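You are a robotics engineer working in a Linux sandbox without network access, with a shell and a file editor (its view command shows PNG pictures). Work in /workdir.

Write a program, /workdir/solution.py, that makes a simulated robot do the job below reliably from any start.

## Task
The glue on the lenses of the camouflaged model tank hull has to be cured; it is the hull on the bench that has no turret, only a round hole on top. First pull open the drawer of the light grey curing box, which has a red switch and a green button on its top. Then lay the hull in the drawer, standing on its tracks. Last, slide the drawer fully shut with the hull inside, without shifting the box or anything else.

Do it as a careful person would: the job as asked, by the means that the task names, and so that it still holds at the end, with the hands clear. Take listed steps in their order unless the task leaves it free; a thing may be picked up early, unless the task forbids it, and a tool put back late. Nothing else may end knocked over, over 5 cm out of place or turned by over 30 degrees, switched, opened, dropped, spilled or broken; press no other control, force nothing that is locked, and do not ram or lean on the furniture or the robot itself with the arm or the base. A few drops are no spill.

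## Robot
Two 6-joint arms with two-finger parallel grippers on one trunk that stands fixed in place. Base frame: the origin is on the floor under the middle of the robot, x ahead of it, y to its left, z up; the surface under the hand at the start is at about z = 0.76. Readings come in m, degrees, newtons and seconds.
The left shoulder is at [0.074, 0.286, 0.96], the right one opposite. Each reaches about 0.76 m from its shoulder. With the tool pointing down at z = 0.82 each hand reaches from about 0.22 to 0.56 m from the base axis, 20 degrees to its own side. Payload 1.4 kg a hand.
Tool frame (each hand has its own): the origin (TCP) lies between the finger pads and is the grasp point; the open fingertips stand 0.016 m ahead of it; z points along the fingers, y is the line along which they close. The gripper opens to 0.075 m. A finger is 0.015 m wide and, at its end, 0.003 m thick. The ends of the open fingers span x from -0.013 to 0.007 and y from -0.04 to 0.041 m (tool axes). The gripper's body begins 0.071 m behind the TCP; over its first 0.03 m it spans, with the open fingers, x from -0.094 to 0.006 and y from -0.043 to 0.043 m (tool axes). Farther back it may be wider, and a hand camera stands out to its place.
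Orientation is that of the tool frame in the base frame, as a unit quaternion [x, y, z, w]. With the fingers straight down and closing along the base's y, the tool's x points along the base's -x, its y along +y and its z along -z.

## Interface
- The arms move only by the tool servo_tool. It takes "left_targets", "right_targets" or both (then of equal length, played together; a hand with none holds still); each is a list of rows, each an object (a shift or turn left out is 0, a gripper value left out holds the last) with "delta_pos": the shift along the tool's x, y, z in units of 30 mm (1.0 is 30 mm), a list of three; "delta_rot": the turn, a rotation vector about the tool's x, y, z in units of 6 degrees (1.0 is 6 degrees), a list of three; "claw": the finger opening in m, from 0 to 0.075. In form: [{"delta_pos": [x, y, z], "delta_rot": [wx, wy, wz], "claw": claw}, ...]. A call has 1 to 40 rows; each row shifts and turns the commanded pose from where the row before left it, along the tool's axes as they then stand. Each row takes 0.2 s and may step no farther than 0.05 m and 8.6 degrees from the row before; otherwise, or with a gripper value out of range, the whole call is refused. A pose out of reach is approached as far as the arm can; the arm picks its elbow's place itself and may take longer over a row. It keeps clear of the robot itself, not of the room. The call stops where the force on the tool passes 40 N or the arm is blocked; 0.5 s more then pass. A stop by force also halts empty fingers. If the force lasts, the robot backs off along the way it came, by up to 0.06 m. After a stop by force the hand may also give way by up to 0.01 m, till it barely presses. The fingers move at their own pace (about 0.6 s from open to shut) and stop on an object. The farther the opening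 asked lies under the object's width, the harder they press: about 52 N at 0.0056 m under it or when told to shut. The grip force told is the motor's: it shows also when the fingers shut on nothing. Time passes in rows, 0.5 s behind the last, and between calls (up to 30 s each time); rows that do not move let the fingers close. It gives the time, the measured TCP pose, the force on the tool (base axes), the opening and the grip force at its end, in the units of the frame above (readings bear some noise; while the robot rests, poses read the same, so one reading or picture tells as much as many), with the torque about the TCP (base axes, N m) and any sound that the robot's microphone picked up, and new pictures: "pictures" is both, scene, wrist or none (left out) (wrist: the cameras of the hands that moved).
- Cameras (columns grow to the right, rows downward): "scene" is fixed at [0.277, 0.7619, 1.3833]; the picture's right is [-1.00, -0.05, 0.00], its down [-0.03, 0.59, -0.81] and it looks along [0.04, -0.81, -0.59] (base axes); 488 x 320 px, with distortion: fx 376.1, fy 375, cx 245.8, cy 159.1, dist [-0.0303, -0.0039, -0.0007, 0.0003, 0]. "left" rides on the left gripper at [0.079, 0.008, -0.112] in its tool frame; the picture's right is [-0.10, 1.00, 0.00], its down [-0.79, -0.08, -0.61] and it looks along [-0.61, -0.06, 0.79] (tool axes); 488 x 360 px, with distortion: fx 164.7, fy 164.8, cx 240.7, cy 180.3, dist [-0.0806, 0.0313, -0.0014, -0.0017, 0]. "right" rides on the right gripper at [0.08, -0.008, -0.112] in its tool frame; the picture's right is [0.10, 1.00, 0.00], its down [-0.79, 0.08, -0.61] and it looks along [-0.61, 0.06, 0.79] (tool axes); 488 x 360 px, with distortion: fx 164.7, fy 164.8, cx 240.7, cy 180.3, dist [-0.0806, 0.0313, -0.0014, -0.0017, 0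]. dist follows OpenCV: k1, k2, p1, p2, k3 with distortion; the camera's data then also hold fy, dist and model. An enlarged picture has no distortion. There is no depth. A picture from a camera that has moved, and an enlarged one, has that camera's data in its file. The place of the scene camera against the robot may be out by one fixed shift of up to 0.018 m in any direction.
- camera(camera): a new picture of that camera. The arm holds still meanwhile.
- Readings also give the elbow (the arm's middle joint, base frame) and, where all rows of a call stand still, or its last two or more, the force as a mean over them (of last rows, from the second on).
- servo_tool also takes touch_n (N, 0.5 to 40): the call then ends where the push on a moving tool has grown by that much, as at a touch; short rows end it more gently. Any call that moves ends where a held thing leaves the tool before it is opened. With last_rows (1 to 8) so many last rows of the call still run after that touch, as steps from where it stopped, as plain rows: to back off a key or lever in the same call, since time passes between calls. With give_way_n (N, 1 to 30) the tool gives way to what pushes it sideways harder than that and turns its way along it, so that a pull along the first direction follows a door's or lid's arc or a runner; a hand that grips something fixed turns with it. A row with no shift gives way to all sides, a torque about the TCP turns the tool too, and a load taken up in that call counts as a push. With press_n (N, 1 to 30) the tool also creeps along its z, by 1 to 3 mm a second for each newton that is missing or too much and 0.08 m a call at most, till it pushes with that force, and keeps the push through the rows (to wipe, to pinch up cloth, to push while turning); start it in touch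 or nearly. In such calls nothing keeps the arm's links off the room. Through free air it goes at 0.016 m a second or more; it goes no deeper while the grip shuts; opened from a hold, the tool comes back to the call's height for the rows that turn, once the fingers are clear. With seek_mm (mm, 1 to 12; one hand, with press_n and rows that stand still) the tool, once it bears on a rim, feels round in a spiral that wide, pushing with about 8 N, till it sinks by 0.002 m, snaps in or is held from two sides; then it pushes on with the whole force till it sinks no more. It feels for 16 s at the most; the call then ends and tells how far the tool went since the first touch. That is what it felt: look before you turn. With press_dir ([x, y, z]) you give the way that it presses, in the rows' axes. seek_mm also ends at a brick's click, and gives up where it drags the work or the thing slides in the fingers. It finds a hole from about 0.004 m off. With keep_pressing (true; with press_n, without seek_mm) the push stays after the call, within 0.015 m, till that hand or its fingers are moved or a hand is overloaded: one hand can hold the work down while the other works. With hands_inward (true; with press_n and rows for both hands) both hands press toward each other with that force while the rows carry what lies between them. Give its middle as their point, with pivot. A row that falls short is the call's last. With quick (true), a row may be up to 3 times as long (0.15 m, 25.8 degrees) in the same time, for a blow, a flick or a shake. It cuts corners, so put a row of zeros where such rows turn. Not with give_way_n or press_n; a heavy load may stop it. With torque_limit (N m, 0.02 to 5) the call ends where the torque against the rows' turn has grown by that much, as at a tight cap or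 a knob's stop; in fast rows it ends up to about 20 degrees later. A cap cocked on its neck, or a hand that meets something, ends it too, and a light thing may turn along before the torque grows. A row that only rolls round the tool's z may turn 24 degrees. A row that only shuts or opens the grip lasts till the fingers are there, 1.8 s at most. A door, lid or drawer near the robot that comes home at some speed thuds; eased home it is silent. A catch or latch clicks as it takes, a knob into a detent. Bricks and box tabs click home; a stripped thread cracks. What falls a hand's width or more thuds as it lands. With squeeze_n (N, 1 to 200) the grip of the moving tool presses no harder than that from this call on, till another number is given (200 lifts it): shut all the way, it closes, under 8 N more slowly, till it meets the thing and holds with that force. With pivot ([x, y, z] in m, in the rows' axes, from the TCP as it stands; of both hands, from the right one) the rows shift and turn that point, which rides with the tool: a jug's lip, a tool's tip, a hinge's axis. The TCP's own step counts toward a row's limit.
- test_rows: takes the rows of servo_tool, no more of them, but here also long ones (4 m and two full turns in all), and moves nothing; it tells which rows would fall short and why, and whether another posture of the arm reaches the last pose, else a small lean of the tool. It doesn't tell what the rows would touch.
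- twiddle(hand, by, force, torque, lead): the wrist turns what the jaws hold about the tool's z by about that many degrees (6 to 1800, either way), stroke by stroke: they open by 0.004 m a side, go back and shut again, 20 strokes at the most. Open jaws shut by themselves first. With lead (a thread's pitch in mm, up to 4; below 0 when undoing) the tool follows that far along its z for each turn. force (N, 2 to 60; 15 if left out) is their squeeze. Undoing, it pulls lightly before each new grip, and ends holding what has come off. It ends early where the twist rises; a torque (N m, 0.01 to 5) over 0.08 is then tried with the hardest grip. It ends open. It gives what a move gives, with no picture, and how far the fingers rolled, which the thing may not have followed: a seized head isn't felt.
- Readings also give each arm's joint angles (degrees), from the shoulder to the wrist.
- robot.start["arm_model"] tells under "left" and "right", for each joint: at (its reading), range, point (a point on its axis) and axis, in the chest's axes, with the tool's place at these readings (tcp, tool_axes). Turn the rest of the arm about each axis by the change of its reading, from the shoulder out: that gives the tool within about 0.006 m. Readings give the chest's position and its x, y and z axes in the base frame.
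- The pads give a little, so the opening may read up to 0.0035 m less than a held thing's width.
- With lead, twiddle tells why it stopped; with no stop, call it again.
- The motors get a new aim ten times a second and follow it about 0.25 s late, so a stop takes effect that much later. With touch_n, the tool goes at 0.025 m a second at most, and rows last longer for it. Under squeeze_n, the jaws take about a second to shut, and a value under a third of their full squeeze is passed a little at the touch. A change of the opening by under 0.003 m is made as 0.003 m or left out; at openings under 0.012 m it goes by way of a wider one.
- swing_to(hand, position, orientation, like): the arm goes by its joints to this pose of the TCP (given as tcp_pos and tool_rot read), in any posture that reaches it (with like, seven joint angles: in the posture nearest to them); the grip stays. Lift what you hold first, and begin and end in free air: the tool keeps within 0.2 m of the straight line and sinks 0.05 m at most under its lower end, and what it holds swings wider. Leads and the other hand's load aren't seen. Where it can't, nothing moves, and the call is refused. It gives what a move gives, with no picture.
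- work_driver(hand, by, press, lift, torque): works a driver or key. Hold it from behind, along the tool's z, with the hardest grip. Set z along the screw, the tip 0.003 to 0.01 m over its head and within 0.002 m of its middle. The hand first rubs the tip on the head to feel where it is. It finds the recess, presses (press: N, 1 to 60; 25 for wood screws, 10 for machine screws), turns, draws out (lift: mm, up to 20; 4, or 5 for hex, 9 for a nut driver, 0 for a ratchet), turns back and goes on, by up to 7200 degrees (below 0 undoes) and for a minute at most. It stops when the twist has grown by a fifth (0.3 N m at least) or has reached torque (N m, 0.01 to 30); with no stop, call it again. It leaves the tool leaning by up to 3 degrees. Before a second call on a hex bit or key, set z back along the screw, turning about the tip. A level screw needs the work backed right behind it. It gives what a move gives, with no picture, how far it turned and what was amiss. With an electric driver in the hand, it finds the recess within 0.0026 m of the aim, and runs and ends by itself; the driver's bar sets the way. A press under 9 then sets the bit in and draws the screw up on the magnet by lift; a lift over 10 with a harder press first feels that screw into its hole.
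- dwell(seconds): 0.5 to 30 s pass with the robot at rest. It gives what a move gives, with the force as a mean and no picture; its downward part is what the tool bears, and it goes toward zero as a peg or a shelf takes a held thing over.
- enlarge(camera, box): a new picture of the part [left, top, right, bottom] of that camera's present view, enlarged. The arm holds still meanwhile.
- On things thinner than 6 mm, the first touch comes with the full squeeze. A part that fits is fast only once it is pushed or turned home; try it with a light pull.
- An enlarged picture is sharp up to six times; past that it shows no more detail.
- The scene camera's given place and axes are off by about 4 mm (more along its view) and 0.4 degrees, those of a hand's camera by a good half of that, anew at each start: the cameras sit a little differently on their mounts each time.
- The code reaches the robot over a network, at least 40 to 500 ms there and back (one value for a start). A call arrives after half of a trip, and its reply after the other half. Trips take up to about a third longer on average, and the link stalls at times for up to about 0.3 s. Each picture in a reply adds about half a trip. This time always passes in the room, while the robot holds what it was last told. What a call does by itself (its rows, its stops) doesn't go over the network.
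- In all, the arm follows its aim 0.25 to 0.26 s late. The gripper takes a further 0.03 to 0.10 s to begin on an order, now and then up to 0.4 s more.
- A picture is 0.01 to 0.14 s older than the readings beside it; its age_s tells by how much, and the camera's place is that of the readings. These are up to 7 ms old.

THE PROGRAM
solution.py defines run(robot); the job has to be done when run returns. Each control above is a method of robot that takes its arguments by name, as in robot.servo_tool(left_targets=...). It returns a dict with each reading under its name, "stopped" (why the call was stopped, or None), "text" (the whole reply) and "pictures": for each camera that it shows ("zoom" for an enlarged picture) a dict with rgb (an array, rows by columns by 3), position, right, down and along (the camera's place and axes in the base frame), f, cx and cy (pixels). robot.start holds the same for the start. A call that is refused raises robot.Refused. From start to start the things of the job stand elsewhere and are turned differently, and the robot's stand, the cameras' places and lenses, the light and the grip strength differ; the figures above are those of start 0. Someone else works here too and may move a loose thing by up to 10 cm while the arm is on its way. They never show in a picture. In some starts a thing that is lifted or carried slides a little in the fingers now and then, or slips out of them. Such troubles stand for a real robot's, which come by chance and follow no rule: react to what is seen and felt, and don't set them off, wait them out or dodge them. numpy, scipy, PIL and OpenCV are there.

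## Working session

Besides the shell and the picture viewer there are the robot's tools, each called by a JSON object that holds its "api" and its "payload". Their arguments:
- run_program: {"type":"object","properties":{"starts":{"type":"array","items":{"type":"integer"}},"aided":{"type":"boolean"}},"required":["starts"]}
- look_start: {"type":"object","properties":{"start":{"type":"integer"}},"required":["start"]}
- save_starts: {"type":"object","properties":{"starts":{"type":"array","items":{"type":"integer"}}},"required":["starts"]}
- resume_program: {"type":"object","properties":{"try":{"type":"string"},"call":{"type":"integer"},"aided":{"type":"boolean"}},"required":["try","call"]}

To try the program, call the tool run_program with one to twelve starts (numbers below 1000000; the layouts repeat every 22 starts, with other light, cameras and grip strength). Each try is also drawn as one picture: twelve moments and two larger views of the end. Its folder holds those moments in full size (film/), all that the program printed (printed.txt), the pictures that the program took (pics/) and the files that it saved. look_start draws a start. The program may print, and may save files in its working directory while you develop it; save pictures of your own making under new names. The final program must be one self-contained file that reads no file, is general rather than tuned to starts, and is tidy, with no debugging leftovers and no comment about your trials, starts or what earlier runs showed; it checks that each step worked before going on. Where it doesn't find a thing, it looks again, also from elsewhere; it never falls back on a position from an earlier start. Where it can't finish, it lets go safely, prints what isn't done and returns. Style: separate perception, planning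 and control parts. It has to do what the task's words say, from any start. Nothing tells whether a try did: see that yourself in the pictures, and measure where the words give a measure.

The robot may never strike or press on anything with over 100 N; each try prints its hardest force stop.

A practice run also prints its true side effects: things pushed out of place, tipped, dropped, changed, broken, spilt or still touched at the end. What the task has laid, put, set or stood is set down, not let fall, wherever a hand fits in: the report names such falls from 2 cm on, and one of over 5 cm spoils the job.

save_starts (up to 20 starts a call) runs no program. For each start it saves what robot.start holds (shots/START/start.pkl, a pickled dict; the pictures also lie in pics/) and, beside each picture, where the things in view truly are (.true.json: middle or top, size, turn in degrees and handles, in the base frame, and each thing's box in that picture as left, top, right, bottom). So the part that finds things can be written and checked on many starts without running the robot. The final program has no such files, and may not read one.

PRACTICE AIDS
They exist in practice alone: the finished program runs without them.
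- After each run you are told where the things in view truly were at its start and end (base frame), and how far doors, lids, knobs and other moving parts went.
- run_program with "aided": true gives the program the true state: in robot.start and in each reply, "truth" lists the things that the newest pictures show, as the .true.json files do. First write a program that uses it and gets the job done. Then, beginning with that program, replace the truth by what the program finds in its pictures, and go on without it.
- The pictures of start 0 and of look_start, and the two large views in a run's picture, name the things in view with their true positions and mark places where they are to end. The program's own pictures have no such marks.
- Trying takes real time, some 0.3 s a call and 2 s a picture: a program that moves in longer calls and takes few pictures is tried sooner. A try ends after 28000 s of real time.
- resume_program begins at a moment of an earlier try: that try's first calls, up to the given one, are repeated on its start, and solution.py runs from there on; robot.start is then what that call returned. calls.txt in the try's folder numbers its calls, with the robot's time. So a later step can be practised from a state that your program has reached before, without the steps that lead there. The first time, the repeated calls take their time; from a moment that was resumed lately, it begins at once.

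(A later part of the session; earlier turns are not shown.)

{"api": "run_program", "payload": {"starts": [1000,1001,1002,1003,1004,1005]}}

```text
start 1000: the program ran to its end; ended at 202 s after 117 calls; force stops 0; side effects: none; picture: runs/019_start1000/film.png
truly, at the start (base frame, m): curing box drawer middle [0.549, -0.23, 0.782], slid to 0.0 (shut 0.0, open 0.15); model tank hull middle [0.492, 0.35, 0.771], turned -176.0 degrees; curing box start button middle [0.545, -0.29, 0.867], slid to -0.0 (shut 0.0, open 0.004); black tweezers middle [0.277, 0.078, 0.764], turned 82.0 degrees; black tweezers leaf middle [0.272, 0.07, 0.764], turned to -0.0 degrees (shut 0.0, open 2.0); model road wheel middle [0.28, -0.016, 0.762], turned 22.0 degrees; model road wheel middle [0.266, -0.018, 0.762], turned 50.0 degrees; curing box cord middle [0.417, -0.424, 0.775]; holographic foil sheet middle [0.395, 0.059, 0.76], its own corners [[0.332, 0.085, 0.76], [0.349, 0.008, 0.765], [0.458, 0.032, 0.76], [0.441, 0.11, 0.76]], 100% lying open; curing box power switch middle [0.545, -0.165, 0.866], turned to 8.0 degrees (shut 8.0, open -8.0); taped glue stand middle [0.377, 0.161, 0.779], turned -97.0 degrees; used foil sheet middle [0.41, -0.012, 0.76], its own corners [[0.359, 0.007, 0.76], [0.373, -0.051, 0.76], [0.46, -0.031, 0.76], [0.447, 0.028, 0.76]], 100% lying open; small parts tin middle [0.43, 0.134, 0.769], turned -90.0 degrees; curing box middle [0.6, -0.23, 0.812], turned -90.0 degrees; fume fan cord middle [0.515, -0.457, 0.779]; foil snippet middle [0.465, 0.188, 0.76], its own corners [[0.455, 0.192, 0.76], [0.457, 0.18, 0.76], [0.475, 0.184, 0.76], [0.473, 0.196, 0.76]], 100% lying open
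truly, at the end (base frame, m): curing box drawer middle [0.549, -0.23, 0.782], slid to 0.0 (shut 0.0, open 0.15); model tank hull middle [0.578, -0.233, 0.783], turned 1.0 degrees; curing box cord middle [0.417, -0.424, 0.775]; curing box start button middle [0.545, -0.29, 0.867], slid to -0.0 (shut 0.0, open 0.004); taped glue stand middle [0.377, 0.161, 0.779], turned -97.0 degrees; fume fan cord middle [0.515, -0.457, 0.779]; foil snippet middle [0.466, 0.208, 0.76], its own corners [[0.458, 0.217, 0.76], [0.456, 0.201, 0.76], [0.474, 0.199, 0.76], [0.476, 0.215, 0.76]], 100% lying open; curing box plug middle [0.385, -0.595, 0.812], turned 180.0 degrees; curing box power switch middle [0.545, -0.165, 0.866], turned to 8.0 degrees (shut 8.0, open -8.0); foil snippet middle [0.465, 0.188, 0.76], its own corners [[0.455, 0.192, 0.76], [0.457, 0.18, 0.76], [0.475, 0.184, 0.76], [0.473, 0.196, 0.76]], 100% lying open; nearly empty bag of model parts middle [0.375, 0.554, 0.765]; outlet box switch middle [0.3, -0.595, 0.801], turned to -8.0 degrees (shut 8.0, open -8.0); foil offcut middle [0.508, 0.201, 0.76], its own corners [[0.48, 0.241, 0.76], [0.489, 0.157, 0.76], [0.533, 0.161, 0.76], [0.535, 0.247, 0.76]], 100% lying open; small parts tin middle [0.43, 0.134, 0.769], turned -90.0 degrees; curing box middle [0.6, -0.23, 0.812], turned -90.0 degrees; fume fan plug middle [0.49, -0.595, 0.812], turned 180.0 degrees
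truly, parts that move: curing box drawer slides from 0 (shut) to 150 (open) mm: 0 at the start, 0 to 144.1 on the way, 0 at the end; curing box start button slides from 0 (shut) to 4 (open) mm: -0 at the start, -0 to -0 on the way, -0 at the end; black tweezers leaf turns from 0 (shut) to 2 (open) degrees: -0 at the start, -0 to -0 on the way, -0 at the end; curing box power switch turns from 8 (shut) to -8 (open) degrees: 8 at the start, 8 to 8 on the way, 8 at the end; outlet box switch turns from 8 (shut) to -8 (open) degrees: -8 at the start, -8 to -8 on the way, -8 at the end; fan rotor turns from 0 (shut) to 360 (open) degrees: 0 at the start, 0 to 0 on the way, 0 at the end; fume fan switch turns from 8 (shut) to -8 (open) degrees: 8 at the start, 8 to 8 on the way, 8 at the end
Done: the hull stands in the shut drawer.

start 1001: the program ran to its end; ended at 173 s after 122 calls; force stops 0; side effects: none; picture: runs/019_start1001/film.png
truly, at the start (base frame, m): curing box drawer middle [0.649, -0.23, 0.782], slid to 0.0 (shut 0.0, open 0.15); model tank hull middle [0.545, 0.338, 0.771], turned 21.0 degrees; black tweezers leaf middle [0.372, 0.07, 0.764], turned to -0.0 degrees (shut 0.0, open 2.0); black tweezers middle [0.377, 0.078, 0.764], turned 82.0 degrees; model road wheel middle [0.366, -0.018, 0.762], turned 50.0 degrees; model road wheel middle [0.38, -0.016, 0.762], turned 22.0 degrees; curing box start button middle [0.645, -0.29, 0.867], slid to -0.0 (shut 0.0, open 0.004); curing box power switch middle [0.645, -0.165, 0.866], turned to 8.0 degrees (shut 8.0, open -8.0); curing box cord middle [0.517, -0.424, 0.775]; used foil sheet middle [0.51, -0.012, 0.76], its own corners [[0.459, 0.007, 0.76], [0.473, -0.051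, 0.76], [0.56, -0.031, 0.76], [0.547, 0.028, 0.76]], 100% lying open; holographic foil sheet middle [0.495, 0.059, 0.76], its own corners [[0.432, 0.085, 0.76], [0.449, 0.008, 0.765], [0.558, 0.032, 0.76], [0.541, 0.11, 0.76]], 100% lying open; taped glue stand middle [0.477, 0.161, 0.779], turned -97.0 degrees; curing box middle [0.7, -0.23, 0.812], turned -90.0 degrees; small parts tin middle [0.53, 0.134, 0.769], turned -90.0 degrees; fume fan cord middle [0.615, -0.457, 0.779]; outlet box switch middle [0.4, -0.595, 0.801], turned to -8.0 degrees (shut 8.0, open -8.0)
truly, at the end (base frame, m): curing box drawer middle [0.649, -0.23, 0.782], slid to 0.0 (shut 0.0, open 0.15); model tank hull middle [0.673, -0.234, 0.783], turned 1.0 degrees; curing box cord middle [0.517, -0.424, 0.775]; outlet box switch middle [0.4, -0.595, 0.801], turned to -8.0 degrees (shut 8.0, open -8.0); taped glue stand middle [0.477, 0.161, 0.779], turned -97.0 degrees; curing box plug middle [0.485, -0.595, 0.812], turned 180.0 degrees; curing box start button middle [0.645, -0.29, 0.867], slid to -0.0 (shut 0.0, open 0.004); nearly empty bag of model parts middle [0.475, 0.554, 0.765]; foil snippet middle [0.566, 0.208, 0.76], its own corners [[0.558, 0.217, 0.76], [0.556, 0.201, 0.76], [0.574, 0.199, 0.76], [0.576, 0.215, 0.76]], 100% lying open; black tweezers leaf middle [0.372, 0.07, 0.764], turned to -0.0 degrees (shut 0.0, open 2.0); fume fan cord middle [0.615, -0.457, 0.779]; black tweezers middle [0.377, 0.078, 0.764], turned 82.0 degrees; foil snippet middle [0.565, 0.188, 0.76], its own corners [[0.555, 0.192, 0.76], [0.557, 0.18, 0.76], [0.575, 0.184, 0.76], [0.573, 0.196, 0.76]], 100% lying open; small parts tin middle [0.53, 0.134, 0.769], turned -90.0 degrees; curing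 box power switch middle [0.645, -0.165, 0.866], turned to 8.0 degrees (shut 8.0, open -8.0); foil offcut middle [0.608, 0.201, 0.76], its own corners [[0.58, 0.241, 0.76], [0.589, 0.157, 0.76], [0.633, 0.161, 0.76], [0.635, 0.247, 0.76]], 100% lying open
truly, parts that move: curing box drawer slides from 0 (shut) to 150 (open) mm: 0 at the start, 0 to 144.8 on the way, 0 at the end; black tweezers leaf turns from 0 (shut) to 2 (open) degrees: -0 at the start, -0 to -0 on the way, -0 at the end; curing box start button slides from 0 (shut) to 4 (open) mm: -0 at the start, -0 to -0 on the way, -0 at the end; curing box power switch turns from 8 (shut) to -8 (open) degrees: 8 at the start, 8 to 8 on the way, 8 at the end; outlet box switch turns from 8 (shut) to -8 (open) degrees: -8 at the start, -8 to -8 on the way, -8 at the end; fume fan switch turns from 8 (shut) to -8 (open) degrees: 8 at the start, 8 to 8 on the way, 8 at the end; fan rotor turns from 0 (shut) to 360 (open) degrees: 0 at the start, 0 to 0 on the way, 0 at the end; top bench pedestal drawer slides from 0 (shut) to 455 (open) mm: 0 at the start, 0 to 0 on the way, 0 at the end
Done: the hull stands in the shut drawer.

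start 1002: the program ran to its end; ended at 169 s after 115 calls; force stops 0; side effects: none; picture: runs/019_start1002/film.png
truly, at the start (base frame, m): curing box drawer middle [0.649, -0.23, 0.782], slid to 0.0 (shut 0.0, open 0.15); model tank hull middle [0.454, 0.344, 0.771], turned 179.0 degrees; outlet box switch middle [0.4, -0.595, 0.801], turned to -8.0 degrees (shut 8.0, open -8.0); curing box plug middle [0.485, -0.595, 0.812], turned 180.0 degrees; black tweezers leaf middle [0.372, 0.07, 0.764], turned to -0.0 degrees (shut 0.0, open 2.0); black tweezers middle [0.377, 0.078, 0.764], turned 82.0 degrees; model road wheel middle [0.366, -0.018, 0.762], turned 50.0 degrees; curing box cord middle [0.517, -0.424, 0.775]; fume fan plug middle [0.59, -0.595, 0.812], turned 180.0 degrees; taped glue stand middle [0.477, 0.161, 0.779], turned -97.0 degrees; holographic foil sheet middle [0.495, 0.059, 0.76], its own corners [[0.432, 0.085, 0.76], [0.449, 0.008, 0.765], [0.558, 0.032, 0.76], [0.541, 0.11, 0.76]], 100% lying open; used foil sheet middle [0.51, -0.012, 0.76], its own corners [[0.459, 0.007, 0.76], [0.473, -0.051, 0.76], [0.56, -0.031, 0.76], [0.547, 0.028, 0.76]], 100% lying open; small parts tin middle [0.53, 0.134, 0.769], turned -90.0 degrees; fume fan cord middle [0.615, -0.457, 0.779]; foil snippet middle [0.565, 0.188, 0.76], its own corners [[0.555, 0.192, 0.76], [0.557, 0.18, 0.76], [0.575, 0.184, 0.76], [0.573, 0.196, 0.76]], 100% lying open; foil snippet middle [0.566, 0.208, 0.76], its own corners [[0.558, 0.217, 0.76], [0.556, 0.201, 0.76], [0.574, 0.199, 0.76], [0.576, 0.215, 0.76]], 100% lying open
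truly, at the end (base frame, m): curing box drawer middle [0.649, -0.23, 0.782], slid to 0.0 (shut 0.0, open 0.15); model tank hull middle [0.674, -0.237, 0.783], turned 0.0 degrees; curing box cord middle [0.517, -0.424, 0.775]; outlet box switch middle [0.4, -0.595, 0.801], turned to -8.0 degrees (shut 8.0, open -8.0); taped glue stand middle [0.477, 0.161, 0.779], turned -97.0 degrees; curing box plug middle [0.485, -0.595, 0.812], turned 180.0 degrees; curing box start button middle [0.645, -0.29, 0.867], slid to -0.0 (shut 0.0, open 0.004); nearly empty bag of model parts middle [0.475, 0.554, 0.765]; foil snippet middle [0.566, 0.208, 0.76], its own corners [[0.558, 0.217, 0.76], [0.556, 0.201, 0.76], [0.574, 0.199, 0.76], [0.576, 0.215, 0.76]], 100% lying open; black tweezers leaf middle [0.372, 0.07, 0.764], turned to -0.0 degrees (shut 0.0, open 2.0); black tweezers middle [0.377, 0.078, 0.764], turned 82.0 degrees; fume fan cord middle [0.615, -0.457, 0.779]; foil snippet middle [0.565, 0.188, 0.76], its own corners [[0.555, 0.192, 0.76], [0.557, 0.18, 0.76], [0.575, 0.184, 0.76], [0.573, 0.196, 0.76]], 100% lying open; small parts tin middle [0.53, 0.134, 0.769], turned -90.0 degrees; curing box power switch middle [0.645, -0.165, 0.866], turned to 8.0 degrees (shut 8.0, open -8.0); foil offcut middle [0.608, 0.201, 0.76], its own corners [[0.58, 0.241, 0.76], [0.589, 0.157, 0.76], [0.633, 0.161, 0.76], [0.635, 0.247, 0.76]], 100% lying open
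truly, parts that move: curing box drawer slides from 0 (shut) to 150 (open) mm: 0 at the start, 0 to 145.5 on the way, 0 at the end; outlet box switch turns from 8 (shut) to -8 (open) degrees: -8 at the start, -8 to -8 on the way, -8 at the end; black tweezers leaf turns from 0 (shut) to 2 (open) degrees: -0 at the start, -0 to -0 on the way, -0 at the end; curing box start button slides from 0 (shut) to 4 (open) mm: -0 at the start, -0 to -0 on the way, -0 at the end; curing box power switch turns from 8 (shut) to -8 (open) degrees: 8 at the start, 8 to 8 on the way, 8 at the end; fume fan switch turns from 8 (shut) to -8 (open) degrees: 8 at the start, 8 to 8 on the way, 8 at the end; fan rotor turns from 0 (shut) to 360 (open) degrees: 0 at the start, 0 to 0 on the way, 0 at the end; top bench pedestal drawer slides from 0 (shut) to 455 (open) mm: 0 at the start, 0 to 0 on the way, 0 at the end
Done: the hull stands in the shut drawer.

start 1003: the program ran to its end; ended at 155 s after 114 calls; force stops 0; side effects: none; picture: runs/019_start1003/film.png
truly, at the start (base frame, m): curing box drawer middle [0.549, -0.18, 0.782], slid to 0.0 (shut 0.0, open 0.15); model tank hull middle [0.317, 0.378, 0.771], turned -106.0 degrees; outlet box switch middle [0.3, -0.545, 0.801], turned to -8.0 degrees (shut 8.0, open -8.0); black tweezers middle [0.277, 0.128, 0.764], turned 82.0 degrees; black tweezers leaf middle [0.272, 0.12, 0.764], turned to -0.0 degrees (shut 0.0, open 2.0); clear backing film middle [0.338, 0.054, 0.76], its own corners [[0.321, 0.076, 0.76], [0.334, 0.027, 0.76], [0.355, 0.033, 0.76], [0.343, 0.081, 0.76]], 100% lying open; holographic foil sheet middle [0.395, 0.109, 0.76], its own corners [[0.332, 0.135, 0.76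], [0.349, 0.058, 0.765], [0.458, 0.082, 0.76], [0.441, 0.16, 0.76]], 100% lying open; curing box plug middle [0.385, -0.545, 0.812], turned 180.0 degrees; taped glue stand middle [0.377, 0.211, 0.779], turned -97.0 degrees; model road wheel middle [0.28, 0.034, 0.762], turned 22.0 degrees; model road wheel middle [0.266, 0.032, 0.762], turned 50.0 degrees; small parts tin middle [0.43, 0.184, 0.769], turned -90.0 degrees; used foil sheet middle [0.41, 0.038, 0.76], its own corners [[0.359, 0.057, 0.76], [0.373, -0.001, 0.76], [0.46, 0.019, 0.76], [0.447, 0.078, 0.76]], 100% lying open; curing box cord middle [0.417, -0.374, 0.775]; fume fan plug middle [0.49, -0.545, 0.812], turned 180.0 degrees; foil offcut middle [0.508, 0.251, 0.76], its own corners [[0.48, 0.291, 0.76], [0.489, 0.207, 0.76], [0.533, 0.211, 0.76], [0.535, 0.297, 0.76]], 100% lying open
truly, at the end (base frame, m): curing box drawer middle [0.549, -0.18, 0.782], slid to 0.0 (shut 0.0, open 0.15); model tank hull middle [0.574, -0.179, 0.783], turned -179.0 degrees; curing box cord middle [0.417, -0.374, 0.775]; taped glue stand middle [0.377, 0.211, 0.779], turned -97.0 degrees; curing box plug middle [0.385, -0.545, 0.812], turned 180.0 degrees; curing box start button middle [0.545, -0.24, 0.867], slid to -0.0 (shut 0.0, open 0.004); outlet box switch middle [0.3, -0.545, 0.801], turned to -8.0 degrees (shut 8.0, open -8.0); fume fan cord middle [0.515, -0.407, 0.779]; small parts tin middle [0.43, 0.184, 0.769], turned -90.0 degrees; fume fan plug middle [0.49, -0.545, 0.812], turned 180.0 degrees; foil offcut middle [0.508, 0.251, 0.76], its own corners [[0.48, 0.291, 0.76], [0.489, 0.207, 0.76], [0.533, 0.211, 0.76], [0.535, 0.297, 0.76]], 100% lying open; black tweezers middle [0.277, 0.128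, 0.764], turned 82.0 degrees; black tweezers leaf middle [0.272, 0.12, 0.764], turned to -0.0 degrees (shut 0.0, open 2.0); fume fan switch middle [0.65, -0.43, 0.936], turned to 8.0 degrees (shut 8.0, open -8.0); curing box power switch middle [0.545, -0.115, 0.866], turned to 8.0 degrees (shut 8.0, open -8.0); holographic foil sheet middle [0.395, 0.109, 0.76], its own corners [[0.332, 0.135, 0.76], [0.349, 0.058, 0.765], [0.458, 0.082, 0.76], [0.441, 0.16, 0.76]], 100% lying open
truly, parts that move: curing box drawer slides from 0 (shut) to 150 (open) mm: 0 at the start, 0 to 145 on the way, 0 at the end; outlet box switch turns from 8 (shut) to -8 (open) degrees: -8 at the start, -8 to -8 on the way, -8 at the end; black tweezers leaf turns from 0 (shut) to 2 (open) degrees: -0 at the start, -0 to -0 on the way, -0 at the end; curing box power switch turns from 8 (shut) to -8 (open) degrees: 8 at the start, 8 to 8 on the way, 8 at the end; curing box start button slides from 0 (shut) to 4 (open) mm: -0 at the start, -0 to -0 on the way, -0 at the end; fume fan switch turns from 8 (shut) to -8 (open) degrees: 8 at the start, 8 to 8 on the way, 8 at the end
Done: the hull stands in the shut drawer.

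start 1004: the program ran to its end; ended at 172 s after 114 calls; force stops 0; side effects: none; picture: runs/019_start1004/film.png
truly, at the start (base frame, m): curing box drawer middle [0.549, -0.18, 0.782], slid to 0.0 (shut 0.0, open 0.15); model tank hull middle [0.335, 0.375, 0.771], turned -67.0 degrees; holographic foil sheet middle [0.395, 0.109, 0.76], its own corners [[0.332, 0.135, 0.76], [0.349, 0.058, 0.765], [0.458, 0.082, 0.76], [0.441, 0.16, 0.76]], 100% lying open; taped glue stand middle [0.377, 0.211, 0.779], turned -97.0 degrees; small parts tin middle [0.43, 0.184, 0.769], turned -90.0 degrees; rolled tape scrap middle [0.412, 0.216, 0.762], turned 7.0 degrees; black tweezers middle [0.277, 0.128, 0.764], turned 82.0 degrees; black tweezers leaf middle [0.272, 0.12, 0.764], turned to -0.0 degrees (shut 0.0, open 2.0); used foil sheet middle [0.41, 0.038, 0.76], its own corners [[0.359, 0.057, 0.76], [0.373, -0.001, 0.76], [0.46, 0.019, 0.76], [0.447, 0.078, 0.76]], 100% lying open; model road wheel middle [0.28, 0.034, 0.762], turned 22.0 degrees; foil snippet middle [0.465, 0.238, 0.76], its own corners [[0.455, 0.242, 0.76], [0.457, 0.23, 0.76], [0.475, 0.234, 0.76], [0.473, 0.246, 0.76]], 100% lying open; curing box start button middle [0.545, -0.24, 0.867], slid to -0.0 (shut 0.0, open 0.004); model road wheel middle [0.266, 0.032, 0.762], turned 50.0 degrees; foil snippet middle [0.466, 0.258, 0.76], its own corners [[0.458, 0.267, 0.76], [0.456, 0.251, 0.76], [0.474, 0.249, 0.76], [0.476, 0.265, 0.76]], 100% lying open; curing box cord middle [0.417, -0.374, 0.775]; foil offcut middle [0.508, 0.251, 0.76], its own corners [[0.48, 0.291, 0.76], [0.489, 0.207, 0.76], [0.533, 0.211, 0.76], [0.535, 0.297, 0.76]], 100% lying open
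truly, at the end (base frame, m): curing box drawer middle [0.549, -0.18, 0.782], slid to 0.0 (shut 0.0, open 0.15); model tank hull middle [0.57, -0.183, 0.783], turned -179.0 degrees; curing box cord middle [0.417, -0.374, 0.775]; glue needle middle [0.379, 0.209, 0.795], turned -90.0 degrees; taped glue stand middle [0.377, 0.211, 0.779], turned -97.0 degrees; curing box plug middle [0.385, -0.545, 0.812], turned 180.0 degrees; outlet box switch middle [0.3, -0.545, 0.801], turned to -8.0 degrees (shut 8.0, open -8.0); fume fan cord middle [0.515, -0.407, 0.779]; foil snippet middle [0.466, 0.258, 0.76], its own corners [[0.458, 0.267, 0.76], [0.456, 0.251, 0.76], [0.474, 0.249, 0.76], [0.476, 0.265, 0.76]], 100% lying open; foil snippet middle [0.465, 0.238, 0.76], its own corners [[0.455, 0.242, 0.76], [0.457, 0.23, 0.76], [0.475, 0.234, 0.76], [0.473, 0.246, 0.76]], 100% lying open; small parts tin middle [0.43, 0.184, 0.769], turned -90.0 degrees; model road wheel middle [0.446, 0.192, 0.766], turned 87.0 degrees; fume fan plug middle [0.49, -0.545, 0.812], turned 180.0 degrees; model stowage box middle [0.446, 0.176, 0.766], turned 75.0 degrees; foil offcut middle [0.508, 0.251, 0.76], its own corners [[0.48, 0.291, 0.76], [0.489, 0.207, 0.76], [0.533, 0.211, 0.76], [0.535, 0.297, 0.76]], 100% lying open; black tweezers middle [0.277, 0.128, 0.764], turned 82.0 degrees
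truly, parts that move: curing box drawer slides from 0 (shut) to 150 (open) mm: 0 at the start, 0 to 142.1 on the way, 0 at the end; black tweezers leaf turns from 0 (shut) to 2 (open) degrees: -0 at the start, -0 to -0 on the way, -0 at the end; curing box start button slides from 0 (shut) to 4 (open) mm: -0 at the start, -0 to -0 on the way, -0 at the end; curing box power switch turns from 8 (shut) to -8 (open) degrees: 8 at the start, 8 to 8 on the way, 8 at the end; outlet box switch turns from 8 (shut) to -8 (open) degrees: -8 at the start, -8 to -8 on the way, -8 at the end; fan rotor turns from 0 (shut) to 360 (open) degrees: 0 at the start, 0 to 0 on the way, 0 at the end; fume fan switch turns from 8 (shut) to -8 (open) degrees: 8 at the start, 8 to 8 on the way, 8 at the end
Done: the hull stands in the shut drawer.

start 1005: the program ran to its end; ended at 223 s after 121 calls; force stops 0; side effects: none; picture: runs/019_start1005/film.png
truly, at the start (base frame, m): curing box drawer middle [0.599, -0.23, 0.782], slid to 0.0 (shut 0.0, open 0.15); model tank hull middle [0.545, 0.354, 0.771], turned 177.0 degrees; black tweezers leaf middle [0.322, 0.07, 0.764], turned to -0.0 degrees (shut 0.0, open 2.0); black tweezers middle [0.327, 0.078, 0.764], turned 82.0 degrees; taped glue stand middle [0.427, 0.161, 0.779], turned -97.0 degrees; model road wheel middle [0.316, -0.018, 0.762], turned 50.0 degrees; outlet box switch middle [0.35, -0.595, 0.801], turned to -8.0 degrees (shut 8.0, open -8.0); holographic foil sheet middle [0.445, 0.059, 0.76], its own corners [[0.382, 0.085, 0.76], [0.399, 0.008, 0.765], [0.508, 0.032, 0.76], [0.491, 0.11, 0.76]], 100% lying open; small parts tin middle [0.48, 0.134, 0.769], turned -90.0 degrees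; used foil sheet middle [0.46, -0.012, 0.76], its own corners [[0.409, 0.007, 0.76], [0.423, -0.051, 0.76], [0.51, -0.031, 0.76], [0.497, 0.028, 0.76]], 100% lying open; curing box plug middle [0.435, -0.595, 0.812], turned 180.0 degrees; foil snippet middle [0.515, 0.188, 0.76], its own corners [[0.505, 0.192, 0.76], [0.507, 0.18, 0.76], [0.525, 0.184, 0.76], [0.523, 0.196, 0.76]], 100% lying open; foil snippet middle [0.516, 0.208, 0.76], its own corners [[0.508, 0.217, 0.76], [0.506, 0.201, 0.76], [0.524, 0.199, 0.76], [0.526, 0.215, 0.76]], 100% lying open; curing box cord middle [0.467, -0.424, 0.775]; foil offcut middle [0.558, 0.201, 0.76], its own corners [[0.53, 0.241, 0.76], [0.539, 0.157, 0.76], [0.583, 0.161, 0.76], [0.585, 0.247, 0.76]], 100% lying open; fume fan plug middle [0.54, -0.595, 0.812], turned 180.0 degrees
truly, at the end (base frame, m): curing box drawer middle [0.599, -0.23, 0.782], slid to 0.0 (shut 0.0, open 0.15); model tank hull middle [0.625, -0.231, 0.783], turned 0.0 degrees; curing box cord middle [0.467, -0.424, 0.775]; curing box start button middle [0.595, -0.29, 0.867], slid to -0.0 (shut 0.0, open 0.004); taped glue stand middle [0.427, 0.161, 0.779], turned -97.0 degrees; outlet box switch middle [0.35, -0.595, 0.801], turned to -8.0 degrees (shut 8.0, open -8.0); curing box plug middle [0.435, -0.595, 0.812], turned 180.0 degrees; nearly empty bag of model parts middle [0.425, 0.554, 0.765]; foil snippet middle [0.516, 0.208, 0.76], its own corners [[0.508, 0.217, 0.76], [0.506, 0.201, 0.76], [0.524, 0.199, 0.76], [0.526, 0.215, 0.76]], 100% lying open; fume fan cord middle [0.565, -0.457, 0.779]; foil snippet middle [0.515, 0.188, 0.76], its own corners [[0.505, 0.192, 0.76], [0.507, 0.18, 0.76], [0.525, 0.184, 0.76], [0.523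, 0.196, 0.76]], 100% lying open; curing box power switch middle [0.595, -0.165, 0.866], turned to 8.0 degrees (shut 8.0, open -8.0); small parts tin middle [0.48, 0.134, 0.769], turned -90.0 degrees; foil offcut middle [0.558, 0.201, 0.76], its own corners [[0.53, 0.241, 0.76], [0.539, 0.157, 0.76], [0.583, 0.161, 0.76], [0.585, 0.247, 0.76]], 100% lying open; black tweezers leaf middle [0.322, 0.07, 0.764], turned to -0.0 degrees (shut 0.0, open 2.0); black tweezers middle [0.327, 0.078, 0.764], turned 82.0 degrees
truly, parts that move: curing box drawer slides from 0 (shut) to 150 (open) mm: 0 at the start, 0 to 144.9 on the way, 0 at the end; black tweezers leaf turns from 0 (shut) to 2 (open) degrees: -0 at the start, -0 to -0 on the way, -0 at the end; outlet box switch turns from 8 (shut) to -8 (open) degrees: -8 at the start, -8 to -8 on the way, -8 at the end; curing box power switch turns from 8 (shut) to -8 (open) degrees: 8 at the start, 8 to 8 on the way, 8 at the end; curing box start button slides from 0 (shut) to 4 (open) mm: -0 at the start, -0 to -0 on the way, -0 at the end; fume fan switch turns from 8 (shut) to -8 (open) degrees: 8 at the start, 8 to 8 on the way, 8 at the end; fan rotor turns from 0 (shut) to 360 (open) degrees: 0 at the start, 0 to 0 on the way, 0 at the end
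Done: the hull stands in the shut drawer.
```

```bash
cd /workdir && cat dev/build.sh && wc -l src/*.py && cat src/a_head.py && sed -n 1,330p src/b_perception.py
```

```text
#!/bin/bash
cd /workdir
if [ "$1" = final ]; then cat src/[a-d]_*.py | grep -v "fit_box.last\|hole_middle.last\|find_hull.log" > solution.py; else cat src/[a-d]_*.py src/z_debug.py > solution.py; fi
python -m py_compile solution.py && wc -l solution.py
  107 src/a_head.py
  396 src/b_perception.py
  282 src/c_planning.py
  507 src/d_control.py
   19 src/y_hook.py
   52 src/z_debug.py
 1363 total
"""Cure the tank hull: open the curing box's drawer, lay the hull in it and slide it shut.

The right hand works the drawer.  Where it cannot reach the hull, the left hand first sets the
hull down on a free spot of the bench that both hands reach.
"""
from dataclasses import dataclass, replace
from itertools import chain, compress, product

import cv2
import numpy as np
from scipy.spatial.transform import Rotation

# ---------------------------------------------------------------------------------------------
# Shapes of the things, in metres
# ---------------------------------------------------------------------------------------------

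BENCH_Z = 0.76
UP = np.array([0.0, 0.0, 1.0])

# The box's frame: origin on the bench under its middle, x toward its back, z up.
BOX_HALF = 0.095
BOX_TOP = 0.105
BUTTON = np.array([-0.055, -0.060, 0.107])
SWITCH = np.array([-0.055, 0.065, 0.106])
VENTS_X, VENTS_Y, VENT_HALF = (0.018, 0.074), 0.0188 * np.arange(-3, 4), 0.003
DISPLAY_Y, DISPLAY_Z = (-0.0685, -0.029), (0.074, 0.0955)
PANEL_X, PANEL_HALF, PANEL_Z = (-0.1025, -0.095), 0.092, (0.005, 0.0695)
HANDLE = np.array([-0.132, 0.0, 0.046])
HANDLE_HALF = 0.045
TRAY_HALF, TRAY_FLOOR, RAIL_TOP = 0.075, 0.012, 0.024
DRAWER_STROKE = 0.15

HULL_LENGTH, HULL_WIDTH, HULL_HEIGHT = 0.104, 0.050, 0.021
HOLE_RADIUS = 0.010

FINGERS_OPEN = 0.075
# A finger's outer side in the tool's frame, y from its pad: two corners at the tip, two at the root.
FINGERTIP = np.array([[0.008, 0.004, 0.016], [-0.013, 0.004, 0.016]])
FINGER_ROOT = np.array([[0.012, 0.031, -0.060], [-0.050, 0.004, -0.070]])


def cuboid(xs, ys, zs):
    return np.array([[x, y, z] for x in xs for y in ys for z in zs])


def hull_footprint(along=2, across=2):
    return cuboid(np.linspace(-0.5, 0.5, along) * HULL_LENGTH,
                  np.linspace(-0.5, 0.5, across) * HULL_WIDTH, (0,))


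def turn_z(degrees):
    cos, sin = np.cos(np.radians(degrees)), np.sin(np.radians(degrees))
    return np.array([[cos, -sin, 0], [sin, cos, 0], [0, 0, 1]])


def direction(heading):
    return turn_z(heading)[:, 0]


def nearest_heading(axis, wanted):
    """Of the two headings along an axis, the one nearer to the wanted heading."""
    return wanted + (axis - wanted + 90) % 180 - 90


@dataclass(frozen=True)
class Box:
    """The curing box: its origin, the heading from its front to its back, the drawer's travel."""
    origin: np.ndarray
    heading: float
    travel: float = 0.0

    def place(self, points):
        return self.origin + np.asarray(points) @ turn_z(self.heading).T

    def local(self, points):
        return (np.asarray(points) - self.origin) @ turn_z(self.heading)

    @property
    def outward(self):
        return -direction(self.heading)

    @property
    def handle(self):
        return self.place(HANDLE) + self.travel * self.outward

    def over_tray(self, points, margin=0.0):
        x, y, _ = self.local(points).T
        return bool(np.all((np.abs(y) <= TRAY_HALF + margin) & (x <= 0)
                           & (x >= -BOX_HALF - self.travel - margin)))

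    def ground_height(self, point):
        return self.origin[2] + TRAY_FLOOR if self.over_tray(point) else BENCH_Z

    def agrees_with(self, other):
        """Whether the two differ by no more than a look from afar may be out."""
        return (np.linalg.norm(self.origin - other.origin) < 0.035
                and abs(self.heading - other.heading) < 4 and abs(self.travel - other.travel) < 0.02)


@dataclass(frozen=True)
class Hull:
    """The middle of the hull's deck, and the heading and the slope of its long axis."""
    top: np.ndarray
    axis: float
    slope: float = 0.0


# ---------------------------------------------------------------------------------------------
# Perception
# ---------------------------------------------------------------------------------------------

class View:
    """One picture with its camera; for a hand's camera, set right by that hand's known tilt."""

    def __init__(self, picture, hand=None):
        self.eye = np.array(picture["position"], float)
        self.axes = np.array([picture["right"], picture["down"], picture["along"]], float)
        self.focal = np.array([picture["f"], picture.get("fy", picture["f"])], float)
        self.centre = np.array([picture["cx"], picture["cy"]], float)
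        self.dist = np.array(picture.get("dist", np.zeros(5)), float)
        rgb = cv2.GaussianBlur(np.asarray(picture["rgb"], np.float32), (0, 0), 0.7) + 6
        brightness = rgb.mean(2)
        low, high = np.percentile(brightness, [70, 95])
        white = np.median(rgb[(brightness >= low) & (brightness <= high)], 0)
        self.colour = np.log(rgb / white).astype(np.float32)
        self.light = np.log(brightness / white.mean()).astype(np.float32)
        self.seen = np.ones(brightness.shape, np.uint8)
        if hand is not None:
            self.tcp, self.tool = hand.position, hand.attitude
            self.eye = self.tcp + hand.tilt @ (self.eye - self.tcp)
            self.axes = self.axes @ hand.tilt.T
            self._hide_gripper(hand.gap)

    def _hide_gripper(self, gap):
        outside = np.vstack([FINGERTIP + [0.001, 0.001, 0.002], FINGER_ROOT])
        finger = np.vstack([outside, outside * [1, 0, 1] - [0, 0.001, 0]]) + [0, gap / 2, 0]
        body = cuboid((-0.03, 0.011), (-0.052, 0.052), (-0.064, -0.15))
        for part in (finger, finger * [1, -1, 1], body):
            self.hide(self.tcp + part @ self.tool.T)

    def hide(self, corners):
        """Leave out the part of the picture that a convex body covers."""
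        cv2.fillConvexPoly(self.seen, cv2.convexHull(self.project(corners).astype(np.int32)), 0)

    def project(self, points):
        local = (np.asarray(points) - self.eye) @ self.axes.T
        depth = np.maximum(local[..., 2], 0.3 * np.linalg.norm(local, axis=-1))
        x, y = local[..., 0] / depth, local[..., 1] / depth
        k1, k2, p1, p2, k3 = self.dist
        r2 = x * x + y * y
        radial = 1 + r2 * (k1 + r2 * (k2 + r2 * k3))
        bent = np.stack([x * radial + 2 * p1 * x * y + p2 * (r2 + 2 * x * x),
                         y * radial + 2 * p2 * x * y + p1 * (r2 + 2 * y * y)], -1)
        return self.centre + self.focal * bent

    def on_level(self, pixel, z):
        """The point at height z that a pixel shows, or None if its ray runs nearly level."""
        ideal = ((np.asarray(pixel) - self.centre) / self.focal).reshape(1, 1, 2)
        ray = np.append(cv2.undistortPoints(ideal, np.eye(3), self.dist).ravel(), 1) @ self.axes
        if ray[2] > -0.15 * np.linalg.norm(ray):
            return None
        return self.eye + ray * (z - self.eye[2]) / ray[2]

    def sample(self, image, pixels):
        pixels = pixels.astype(np.float32)
        return cv2.remap(image, pixels[..., 0], pixels[..., 1], cv2.INTER_LINEAR,
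                         borderMode=cv2.BORDER_REPLICATE)

    def shows(self, pixels):
        pixels = pixels.astype(np.float32)
        return cv2.remap(self.seen, pixels[..., 0], pixels[..., 1], cv2.INTER_NEAREST) > 0


class BenchMap:
    """A view redrawn from straight above, on a square grid at one height."""

    def __init__(self, view, middle, half, cell):
        steps = np.arange(-half, half + cell / 2, cell)
        x, y = np.meshgrid(middle[0] + steps, middle[1] + steps, indexing="ij")
        self.points = np.stack([x, y, np.full_like(x, middle[2])], -1)
        self.cell = cell
        pixels = view.project(self.points)
        self.seen = view.shows(pixels)
        self.colour = view.sample(view.colour, pixels)
        self.light = view.sample(view.light, pixels)

    def mean_over(self, image, inner, outer):
        """The mean over the seen part of a ring about each cell, and how much of it is seen."""
        steps = np.arange(-int(outer / self.cell), int(outer / self.cell) + 1) * self.cell
        radius = np.hypot(*np.meshgrid(steps, steps))
        ring = ((radius >= inner) & (radius <= outer)).astype(np.float32)
        ring /= ring.sum()
        seen = self.seen.astype(np.float32)
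        share = cv2.filter2D(seen, -1, ring, borderType=cv2.BORDER_CONSTANT)
        total = cv2.filter2D(image * seen, -1, ring, borderType=cv2.BORDER_CONSTANT)
        return total / np.maximum(share, 1e-3), share


def ramp(values, low, high):
    return np.clip((values - low) / (high - low), 0, 1)


def colour_spots(view, channel):
    """The pixels and areas of the spots in which one colour channel stands out."""
    others = np.delete(view.colour, channel, 2).max(2)
    mask = (view.colour[..., channel] - others > 0.25) & (view.light > -1.6)
    mask = cv2.morphologyEx(mask.astype(np.uint8), cv2.MORPH_CLOSE, np.ones((3, 3), np.uint8))
    count, labels = cv2.connectedComponents(mask)
    spots = []
    for label in range(1, count):
        pixels = np.argwhere(labels == label)[:, ::-1]
        outline = cv2.convexHull(pixels.astype(np.int32))
        moments = cv2.moments(outline)
        if len(pixels) >= 5 and moments["m00"] > 0:
            middle = np.array([moments["m10"], moments["m01"]]) / moments["m00"]
            spots.append((middle, len(pixels)))
    return spots


def spots_on_lid(view, channel):
    """Where the spots of one colour lie that are as large as a control on the box's top."""
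    found = []
    for pixel, area in colour_spots(view, channel):
        point = view.on_level(pixel, BENCH_Z + BUTTON[2])
        if point is None:
            continue
        corners = view.project(point + cuboid((-0.01, 0.01), (-0.01, 0.01), (-0.002, 0.002)))
        if 0.15 < area / cv2.contourArea(cv2.convexHull(corners.astype(np.float32))) < 2:
            found.append(point)
    return found


def find_box(view):
    """The box, roughly: a green button and a red switch on a plain light lid.  Else None."""
    span = np.linalg.norm(SWITCH - BUTTON)
    plain = cuboid((-0.035, -0.015, 0.005), np.linspace(-0.04, 0.04, 7), (BOX_TOP,))
    best, best_error = None, 0.2 * span
    for button in spots_on_lid(view, 1):
        for switch in spots_on_lid(view, 0):
            across = switch - button
            heading = np.degrees(np.arctan2(-across[0], across[1]))
            box = Box((button + switch - turn_z(heading) @ (BUTTON + SWITCH)) / 2, heading)
            lid = view.sample(view.colour, view.project(box.place(plain))[None])[0]
            is_plain = (np.ptp(lid, axis=1) < 0.22) & (lid.mean(1) > -0.55)
            error = abs(np.linalg.norm(across) - span)
            if is_plain.mean() > 0.7 and error < best_error:
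                best, best_error = box, error
    return best


# How far out a guess at the box may be: shift (3), the hand's tilt (2), turn, the drawer's travel.
ALL_UNSURE = np.array([0.04, 0.04, 0.015, 0.07, 0.07, 0.12, 0.1])
POSE_UNSURE = np.array([0.04, 0.04, 0.015, 0.07, 0.07, 0.12, 0.005])
NEARLY_SURE = np.array([0.01, 0.01, 0.004, 0.008, 0.008, 0.03, 0.005])


class BoxFitter:
    """Fits the box and its drawer's travel to the rims of its dark parts and to its controls."""

    PANEL = cuboid(PANEL_X, (-PANEL_HALF, PANEL_HALF), PANEL_Z)
    DISPLAY = cuboid((-BOX_HALF,), DISPLAY_Y, DISPLAY_Z)
    VENTS = [cuboid(VENTS_X, (y - VENT_HALF, y + VENT_HALF), (BOX_TOP,)) for y in VENTS_Y]

    def __init__(self, view, guess, spread):
        self.view, self.guess, self.spread = view, guess, spread
        self.spots = [[pixel for pixel, _ in colour_spots(view, channel)] for channel in (1, 0)]

    def box(self, change):
        pivot = self.view.tcp
        turn = np.degrees(change[5])
        origin = pivot + turn_z(turn) @ (self.guess.origin + change[:3] - pivot)
        return Box(origin, self.guess.heading + turn, self.guess.travel + change[6])

    @staticmethod
    def tilt(change):
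        return Rotation.from_rotvec([change[3], change[4], 0]).as_matrix()

    def pixels(self, change, points, rides):
        box, pivot = self.box(change), self.view.tcp
        points = box.place(points - np.outer(rides, [box.travel, 0, 0]))
        return self.view.project(pivot + (points - pivot) @ self.tilt(change))

    def rims(self, change):
        """Points round each dark part, which of them ride on the drawer, and outward normals."""
        parts = [(self.PANEL, 1)] + [(vent, 0) for vent in self.VENTS]
        if self.box(change).local(self.view.eye)[0] < -BOX_HALF - 0.02:
            parts.append((self.DISPLAY, 0))
        points, ahead, rides = [], [], []
        for corners, riding in parts:
            outline = self.pixels(change, corners, [riding] * len(corners)).astype(np.float32)
            ring = corners[cv2.convexHull(outline, returnPoints=False).ravel()]
            for start, end in zip(ring, np.roll(ring, -1, 0)):
                count = int(np.linalg.norm(end - start) / (0.006 if riding else 0.012)) + 1
                for share in (np.arange(count) + 0.5) / count:
                    points.append(start + share * (end - start))
                    ahead.append(points[-1] + 0.01 * (end - start))
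                    rides.append(riding)
        points, rides = np.array(points), np.array(rides)
        pixels = self.pixels(change, points, rides)
        along = self.pixels(change, np.array(ahead), rides) - pixels
        normals = along[:, ::-1] * [1, -1] / (np.linalg.norm(along, axis=1, keepdims=True) + 1e-9)
        seen = self.view.shows(np.stack([pixels - 3 * normals, pixels + 3 * normals])).all(0)
        return points[seen], rides[seen], normals[seen]

    def edges(self, pixels, normals, reach):
        """How far along each normal the picture turns from dark to light, and how clearly."""
        steps = np.arange(-reach - 1.5, reach + 1.6, 0.5)
        line = pixels[:, None] + steps[:, None] * normals[:, None]
        light = self.view.sample(self.view.light, line)
        seen = self.view.shows(line)
        inside, outside, steps = light[:, :-6], light[:, 6:], steps[3:-3]
        clear = ramp(outside - inside, 0.1, 0.8) * ramp(-inside, 0.2, 0.7) * (seen[:, :-6] & seen[:, 6:])
        rise = (np.exp(light[:, 5:-1]) - np.exp(light[:, 1:-5])) * (clear > 0.1)
        best = np.argmax(rise * (1 - 0.4 * (steps / reach) ** 2), 1)
        return steps[best], clear[np.arange(len(best)), best]

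    def controls(self, change, reach):
        """The button and the switch, each paired with the nearest spot of its colour."""
        for point, spots in zip((BUTTON, SWITCH), self.spots):
            pixel = self.pixels(change, point[None], [0])[0]
            near = min(spots, key=lambda spot: np.linalg.norm(spot - pixel), default=None)
            if near is not None and np.linalg.norm(near - pixel) < 3 * reach:
                yield point, near

    def refine(self, change):
        """The fit nearest to a first guess, its score, and the share of the panel that agrees."""
        for reach in (10, 10, 7, 5, 3, 3, 2):
            points, rides, normals = self.rims(change)
            if rides.sum() < 12:
                return change, -np.inf, 0.0
            pixels = self.pixels(change, points, rides)
            offsets, weights = self.edges(pixels, normals, reach)
            agree = weights * (np.abs(offsets) <= 1.5)
            score, panel = agree.sum(), np.mean(agree[rides == 1] > 0.1)
            goals = pixels + offsets[:, None] * normals
            for point, spot in self.controls(change, reach):
                score += 10
                points, rides = np.vstack([points, point, point]), np.append(rides, [0, 0])
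                normals, goals = np.vstack([normals, np.eye(2)]), np.vstack([goals, spot, spot])
                weights = np.append(weights, [reach, reach])

            def misses(trial):
                return ((self.pixels(trial, points, rides) - goals) * normals).sum(1)

            change = self._solve(misses, change, weights, reach / 3)
        return change, score - np.sum((change / self.spread) ** 2), panel

    def _solve(self, misses, change, weights, scale):
        """Robust Gauss-Newton steps, held toward the guess."""
        now = misses(change)
        slope = np.stack([(misses(change + step) - now) / 1e-3
                          for step in np.diag(1e-3 * self.spread)], 1)
        step = np.zeros(len(change))
        for _ in range(4):
            weighted = slope.T * weights / (1 + ((now + slope @ step) / scale) ** 2) / scale ** 2
            step = -np.linalg.solve(weighted @ slope + 4 * np.eye(len(change)),
                                    weighted @ now + 4 * change / self.spread)
        return change + step * self.spread


def fit_box(view, guess, spread):
    """The box near a guess and the hand's further tilt; None if the picture disagrees."""
    fitter = BoxFitter(view, guess, spread)
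    shifts = (-0.012, 0, 0.012)
    tilts = [(0, 0)]
    if spread is not NEARLY_SURE:
        tilts += [(0.06, 0), (-0.06, 0), (0, 0.06), (0, -0.06)]
    starts = [np.array([x, y, 0, *tilt, 0, 0]) for x in shifts for y in shifts for tilt in tilts]
    fits = [fitter.refine(start) for start in starts]
    if spread is ALL_UNSURE:
        pose = max(fits, key=lambda fit: fit[1])[0][:6]
        fits += [fitter.refine(np.append(pose, travel - guess.travel))
                 for travel in np.arange(0, DRAWER_STROKE, 0.01)]
        # The open box's dark mouth looks much like a shut panel, so a panel farther out counts first.
        fits = [fit for fit in fits if fit[2] > 0.75 and fitter.box(fit[0]).travel > 0.05] or fits
    change, score, panel = max(fits, key=lambda fit: fit[1])
    fit_box.last = (change, score, panel, fitter)
    return (fitter.box(change), fitter.tilt(change)) if panel > 0.5 else None


def khaki(chart):
    """How much each cell looks like the hull's paint: yellowish and darker than the bench."""
    yellow = chart.colour[..., :2].mean(2) - chart.colour[..., 2]
    red = chart.colour[..., 0] - chart.colour[..., 1]
    dark = max(0.0, np.percentile(chart.light, 88)) - chart.light
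    return ramp(yellow, 0.07, 0.17) * ramp(dark, 0.12, 0.32) * (1 - ramp(red, 0.25, 0.4))


def hull_outline(hull, eye, z):
    """The corners of a hull as seen from eye, drawn at height z."""
    corners = hull_footprint()[:, None] - np.outer([0.004, 0.75 * HULL_HEIGHT], UP)
    turn = Rotation.from_euler("ZY", [hull.axis, hull.slope], degrees=True)
    rays = hull.top + turn.apply(corners.reshape(-1, 3)) - eye
    return eye + rays * (z - eye[2]) / rays[:, 2:]


def fit_hull(view, hole, slopes):
    """The hull that best covers the khaki patch round a hole, and how well it matches (0 to 1)."""
    chart = BenchMap(view, hole, 0.09, 0.001)
    paint = khaki(chart)
    paint[np.linalg.norm(chart.points - hole, axis=2) < HOLE_RADIUS + 0.002] = 1

    def cover(hull):
        cells = (hull_outline(hull, view.eye, hole[2]) - chart.points[0, 0]) / chart.cell
        corners = cv2.convexHull((16 * cells[:, 1::-1]).astype(np.int32))
        return cv2.fillConvexPoly(np.zeros(paint.shape, np.uint8), corners, 1, shift=4)

    def gain(hull):
        return np.sum((paint - 0.5)[(cover(hull) > 0) & chart.seen])

    def best_at(slope):
        raised = 0.4 * HULL_LENGTH * abs(np.sin(np.radians(slope)))
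        top = hole + (view.eye - hole) * raised / (view.eye - hole)[2]
        hull = max((Hull(top, axis, slope) for axis in range(0, 180, 6)), key=gain)
        for _ in range(2):
            tops = top + np.outer(np.arange(-8, 9) * 0.001, direction(hull.axis))
            hull = max((replace(hull, top=shifted) for shifted in tops), key=gain)
            hull = max((replace(hull, axis=hull.axis + turn) for turn in range(-5, 6)), key=gain)
        return hull

    best = max(map(best_at, slopes), key=lambda hull: gain(hull) * (0.95 if hull.slope else 1))
    mask = cover(best)
    inside = (mask > 0) & chart.seen
    around = (cv2.dilate(mask, np.ones((25, 25), np.uint8)) > 0) & (mask == 0) & chart.seen
    if inside.sum() < 0.5 * mask.sum() or not around.any():
        return best, 0.0
    return best, paint[inside].mean() - 0.7 * paint[around].mean()


def hole_middle(view, near):
    """The middle of the dark disc at a point, or None if the dark patch there is no such disc."""
    chart = BenchMap(view, near, 2.4 * HOLE_RADIUS, 0.0005)
    radius = np.linalg.norm(chart.points - near, axis=2) / HOLE_RADIUS
    level = (np.median(chart.light[radius < 0.7]) + np.median(chart.light[abs(radius - 1.6) < 0.3])) / 2
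    dark = cv2.morphologyEx((chart.light < level).astype(np.uint8), cv2.MORPH_OPEN, np.ones((7, 7), np.uint8))
    outlines = cv2.findContours(dark, cv2.RETR_EXTERNAL, cv2.CHAIN_APPROX_NONE)[0]
    for outline in outlines:
```

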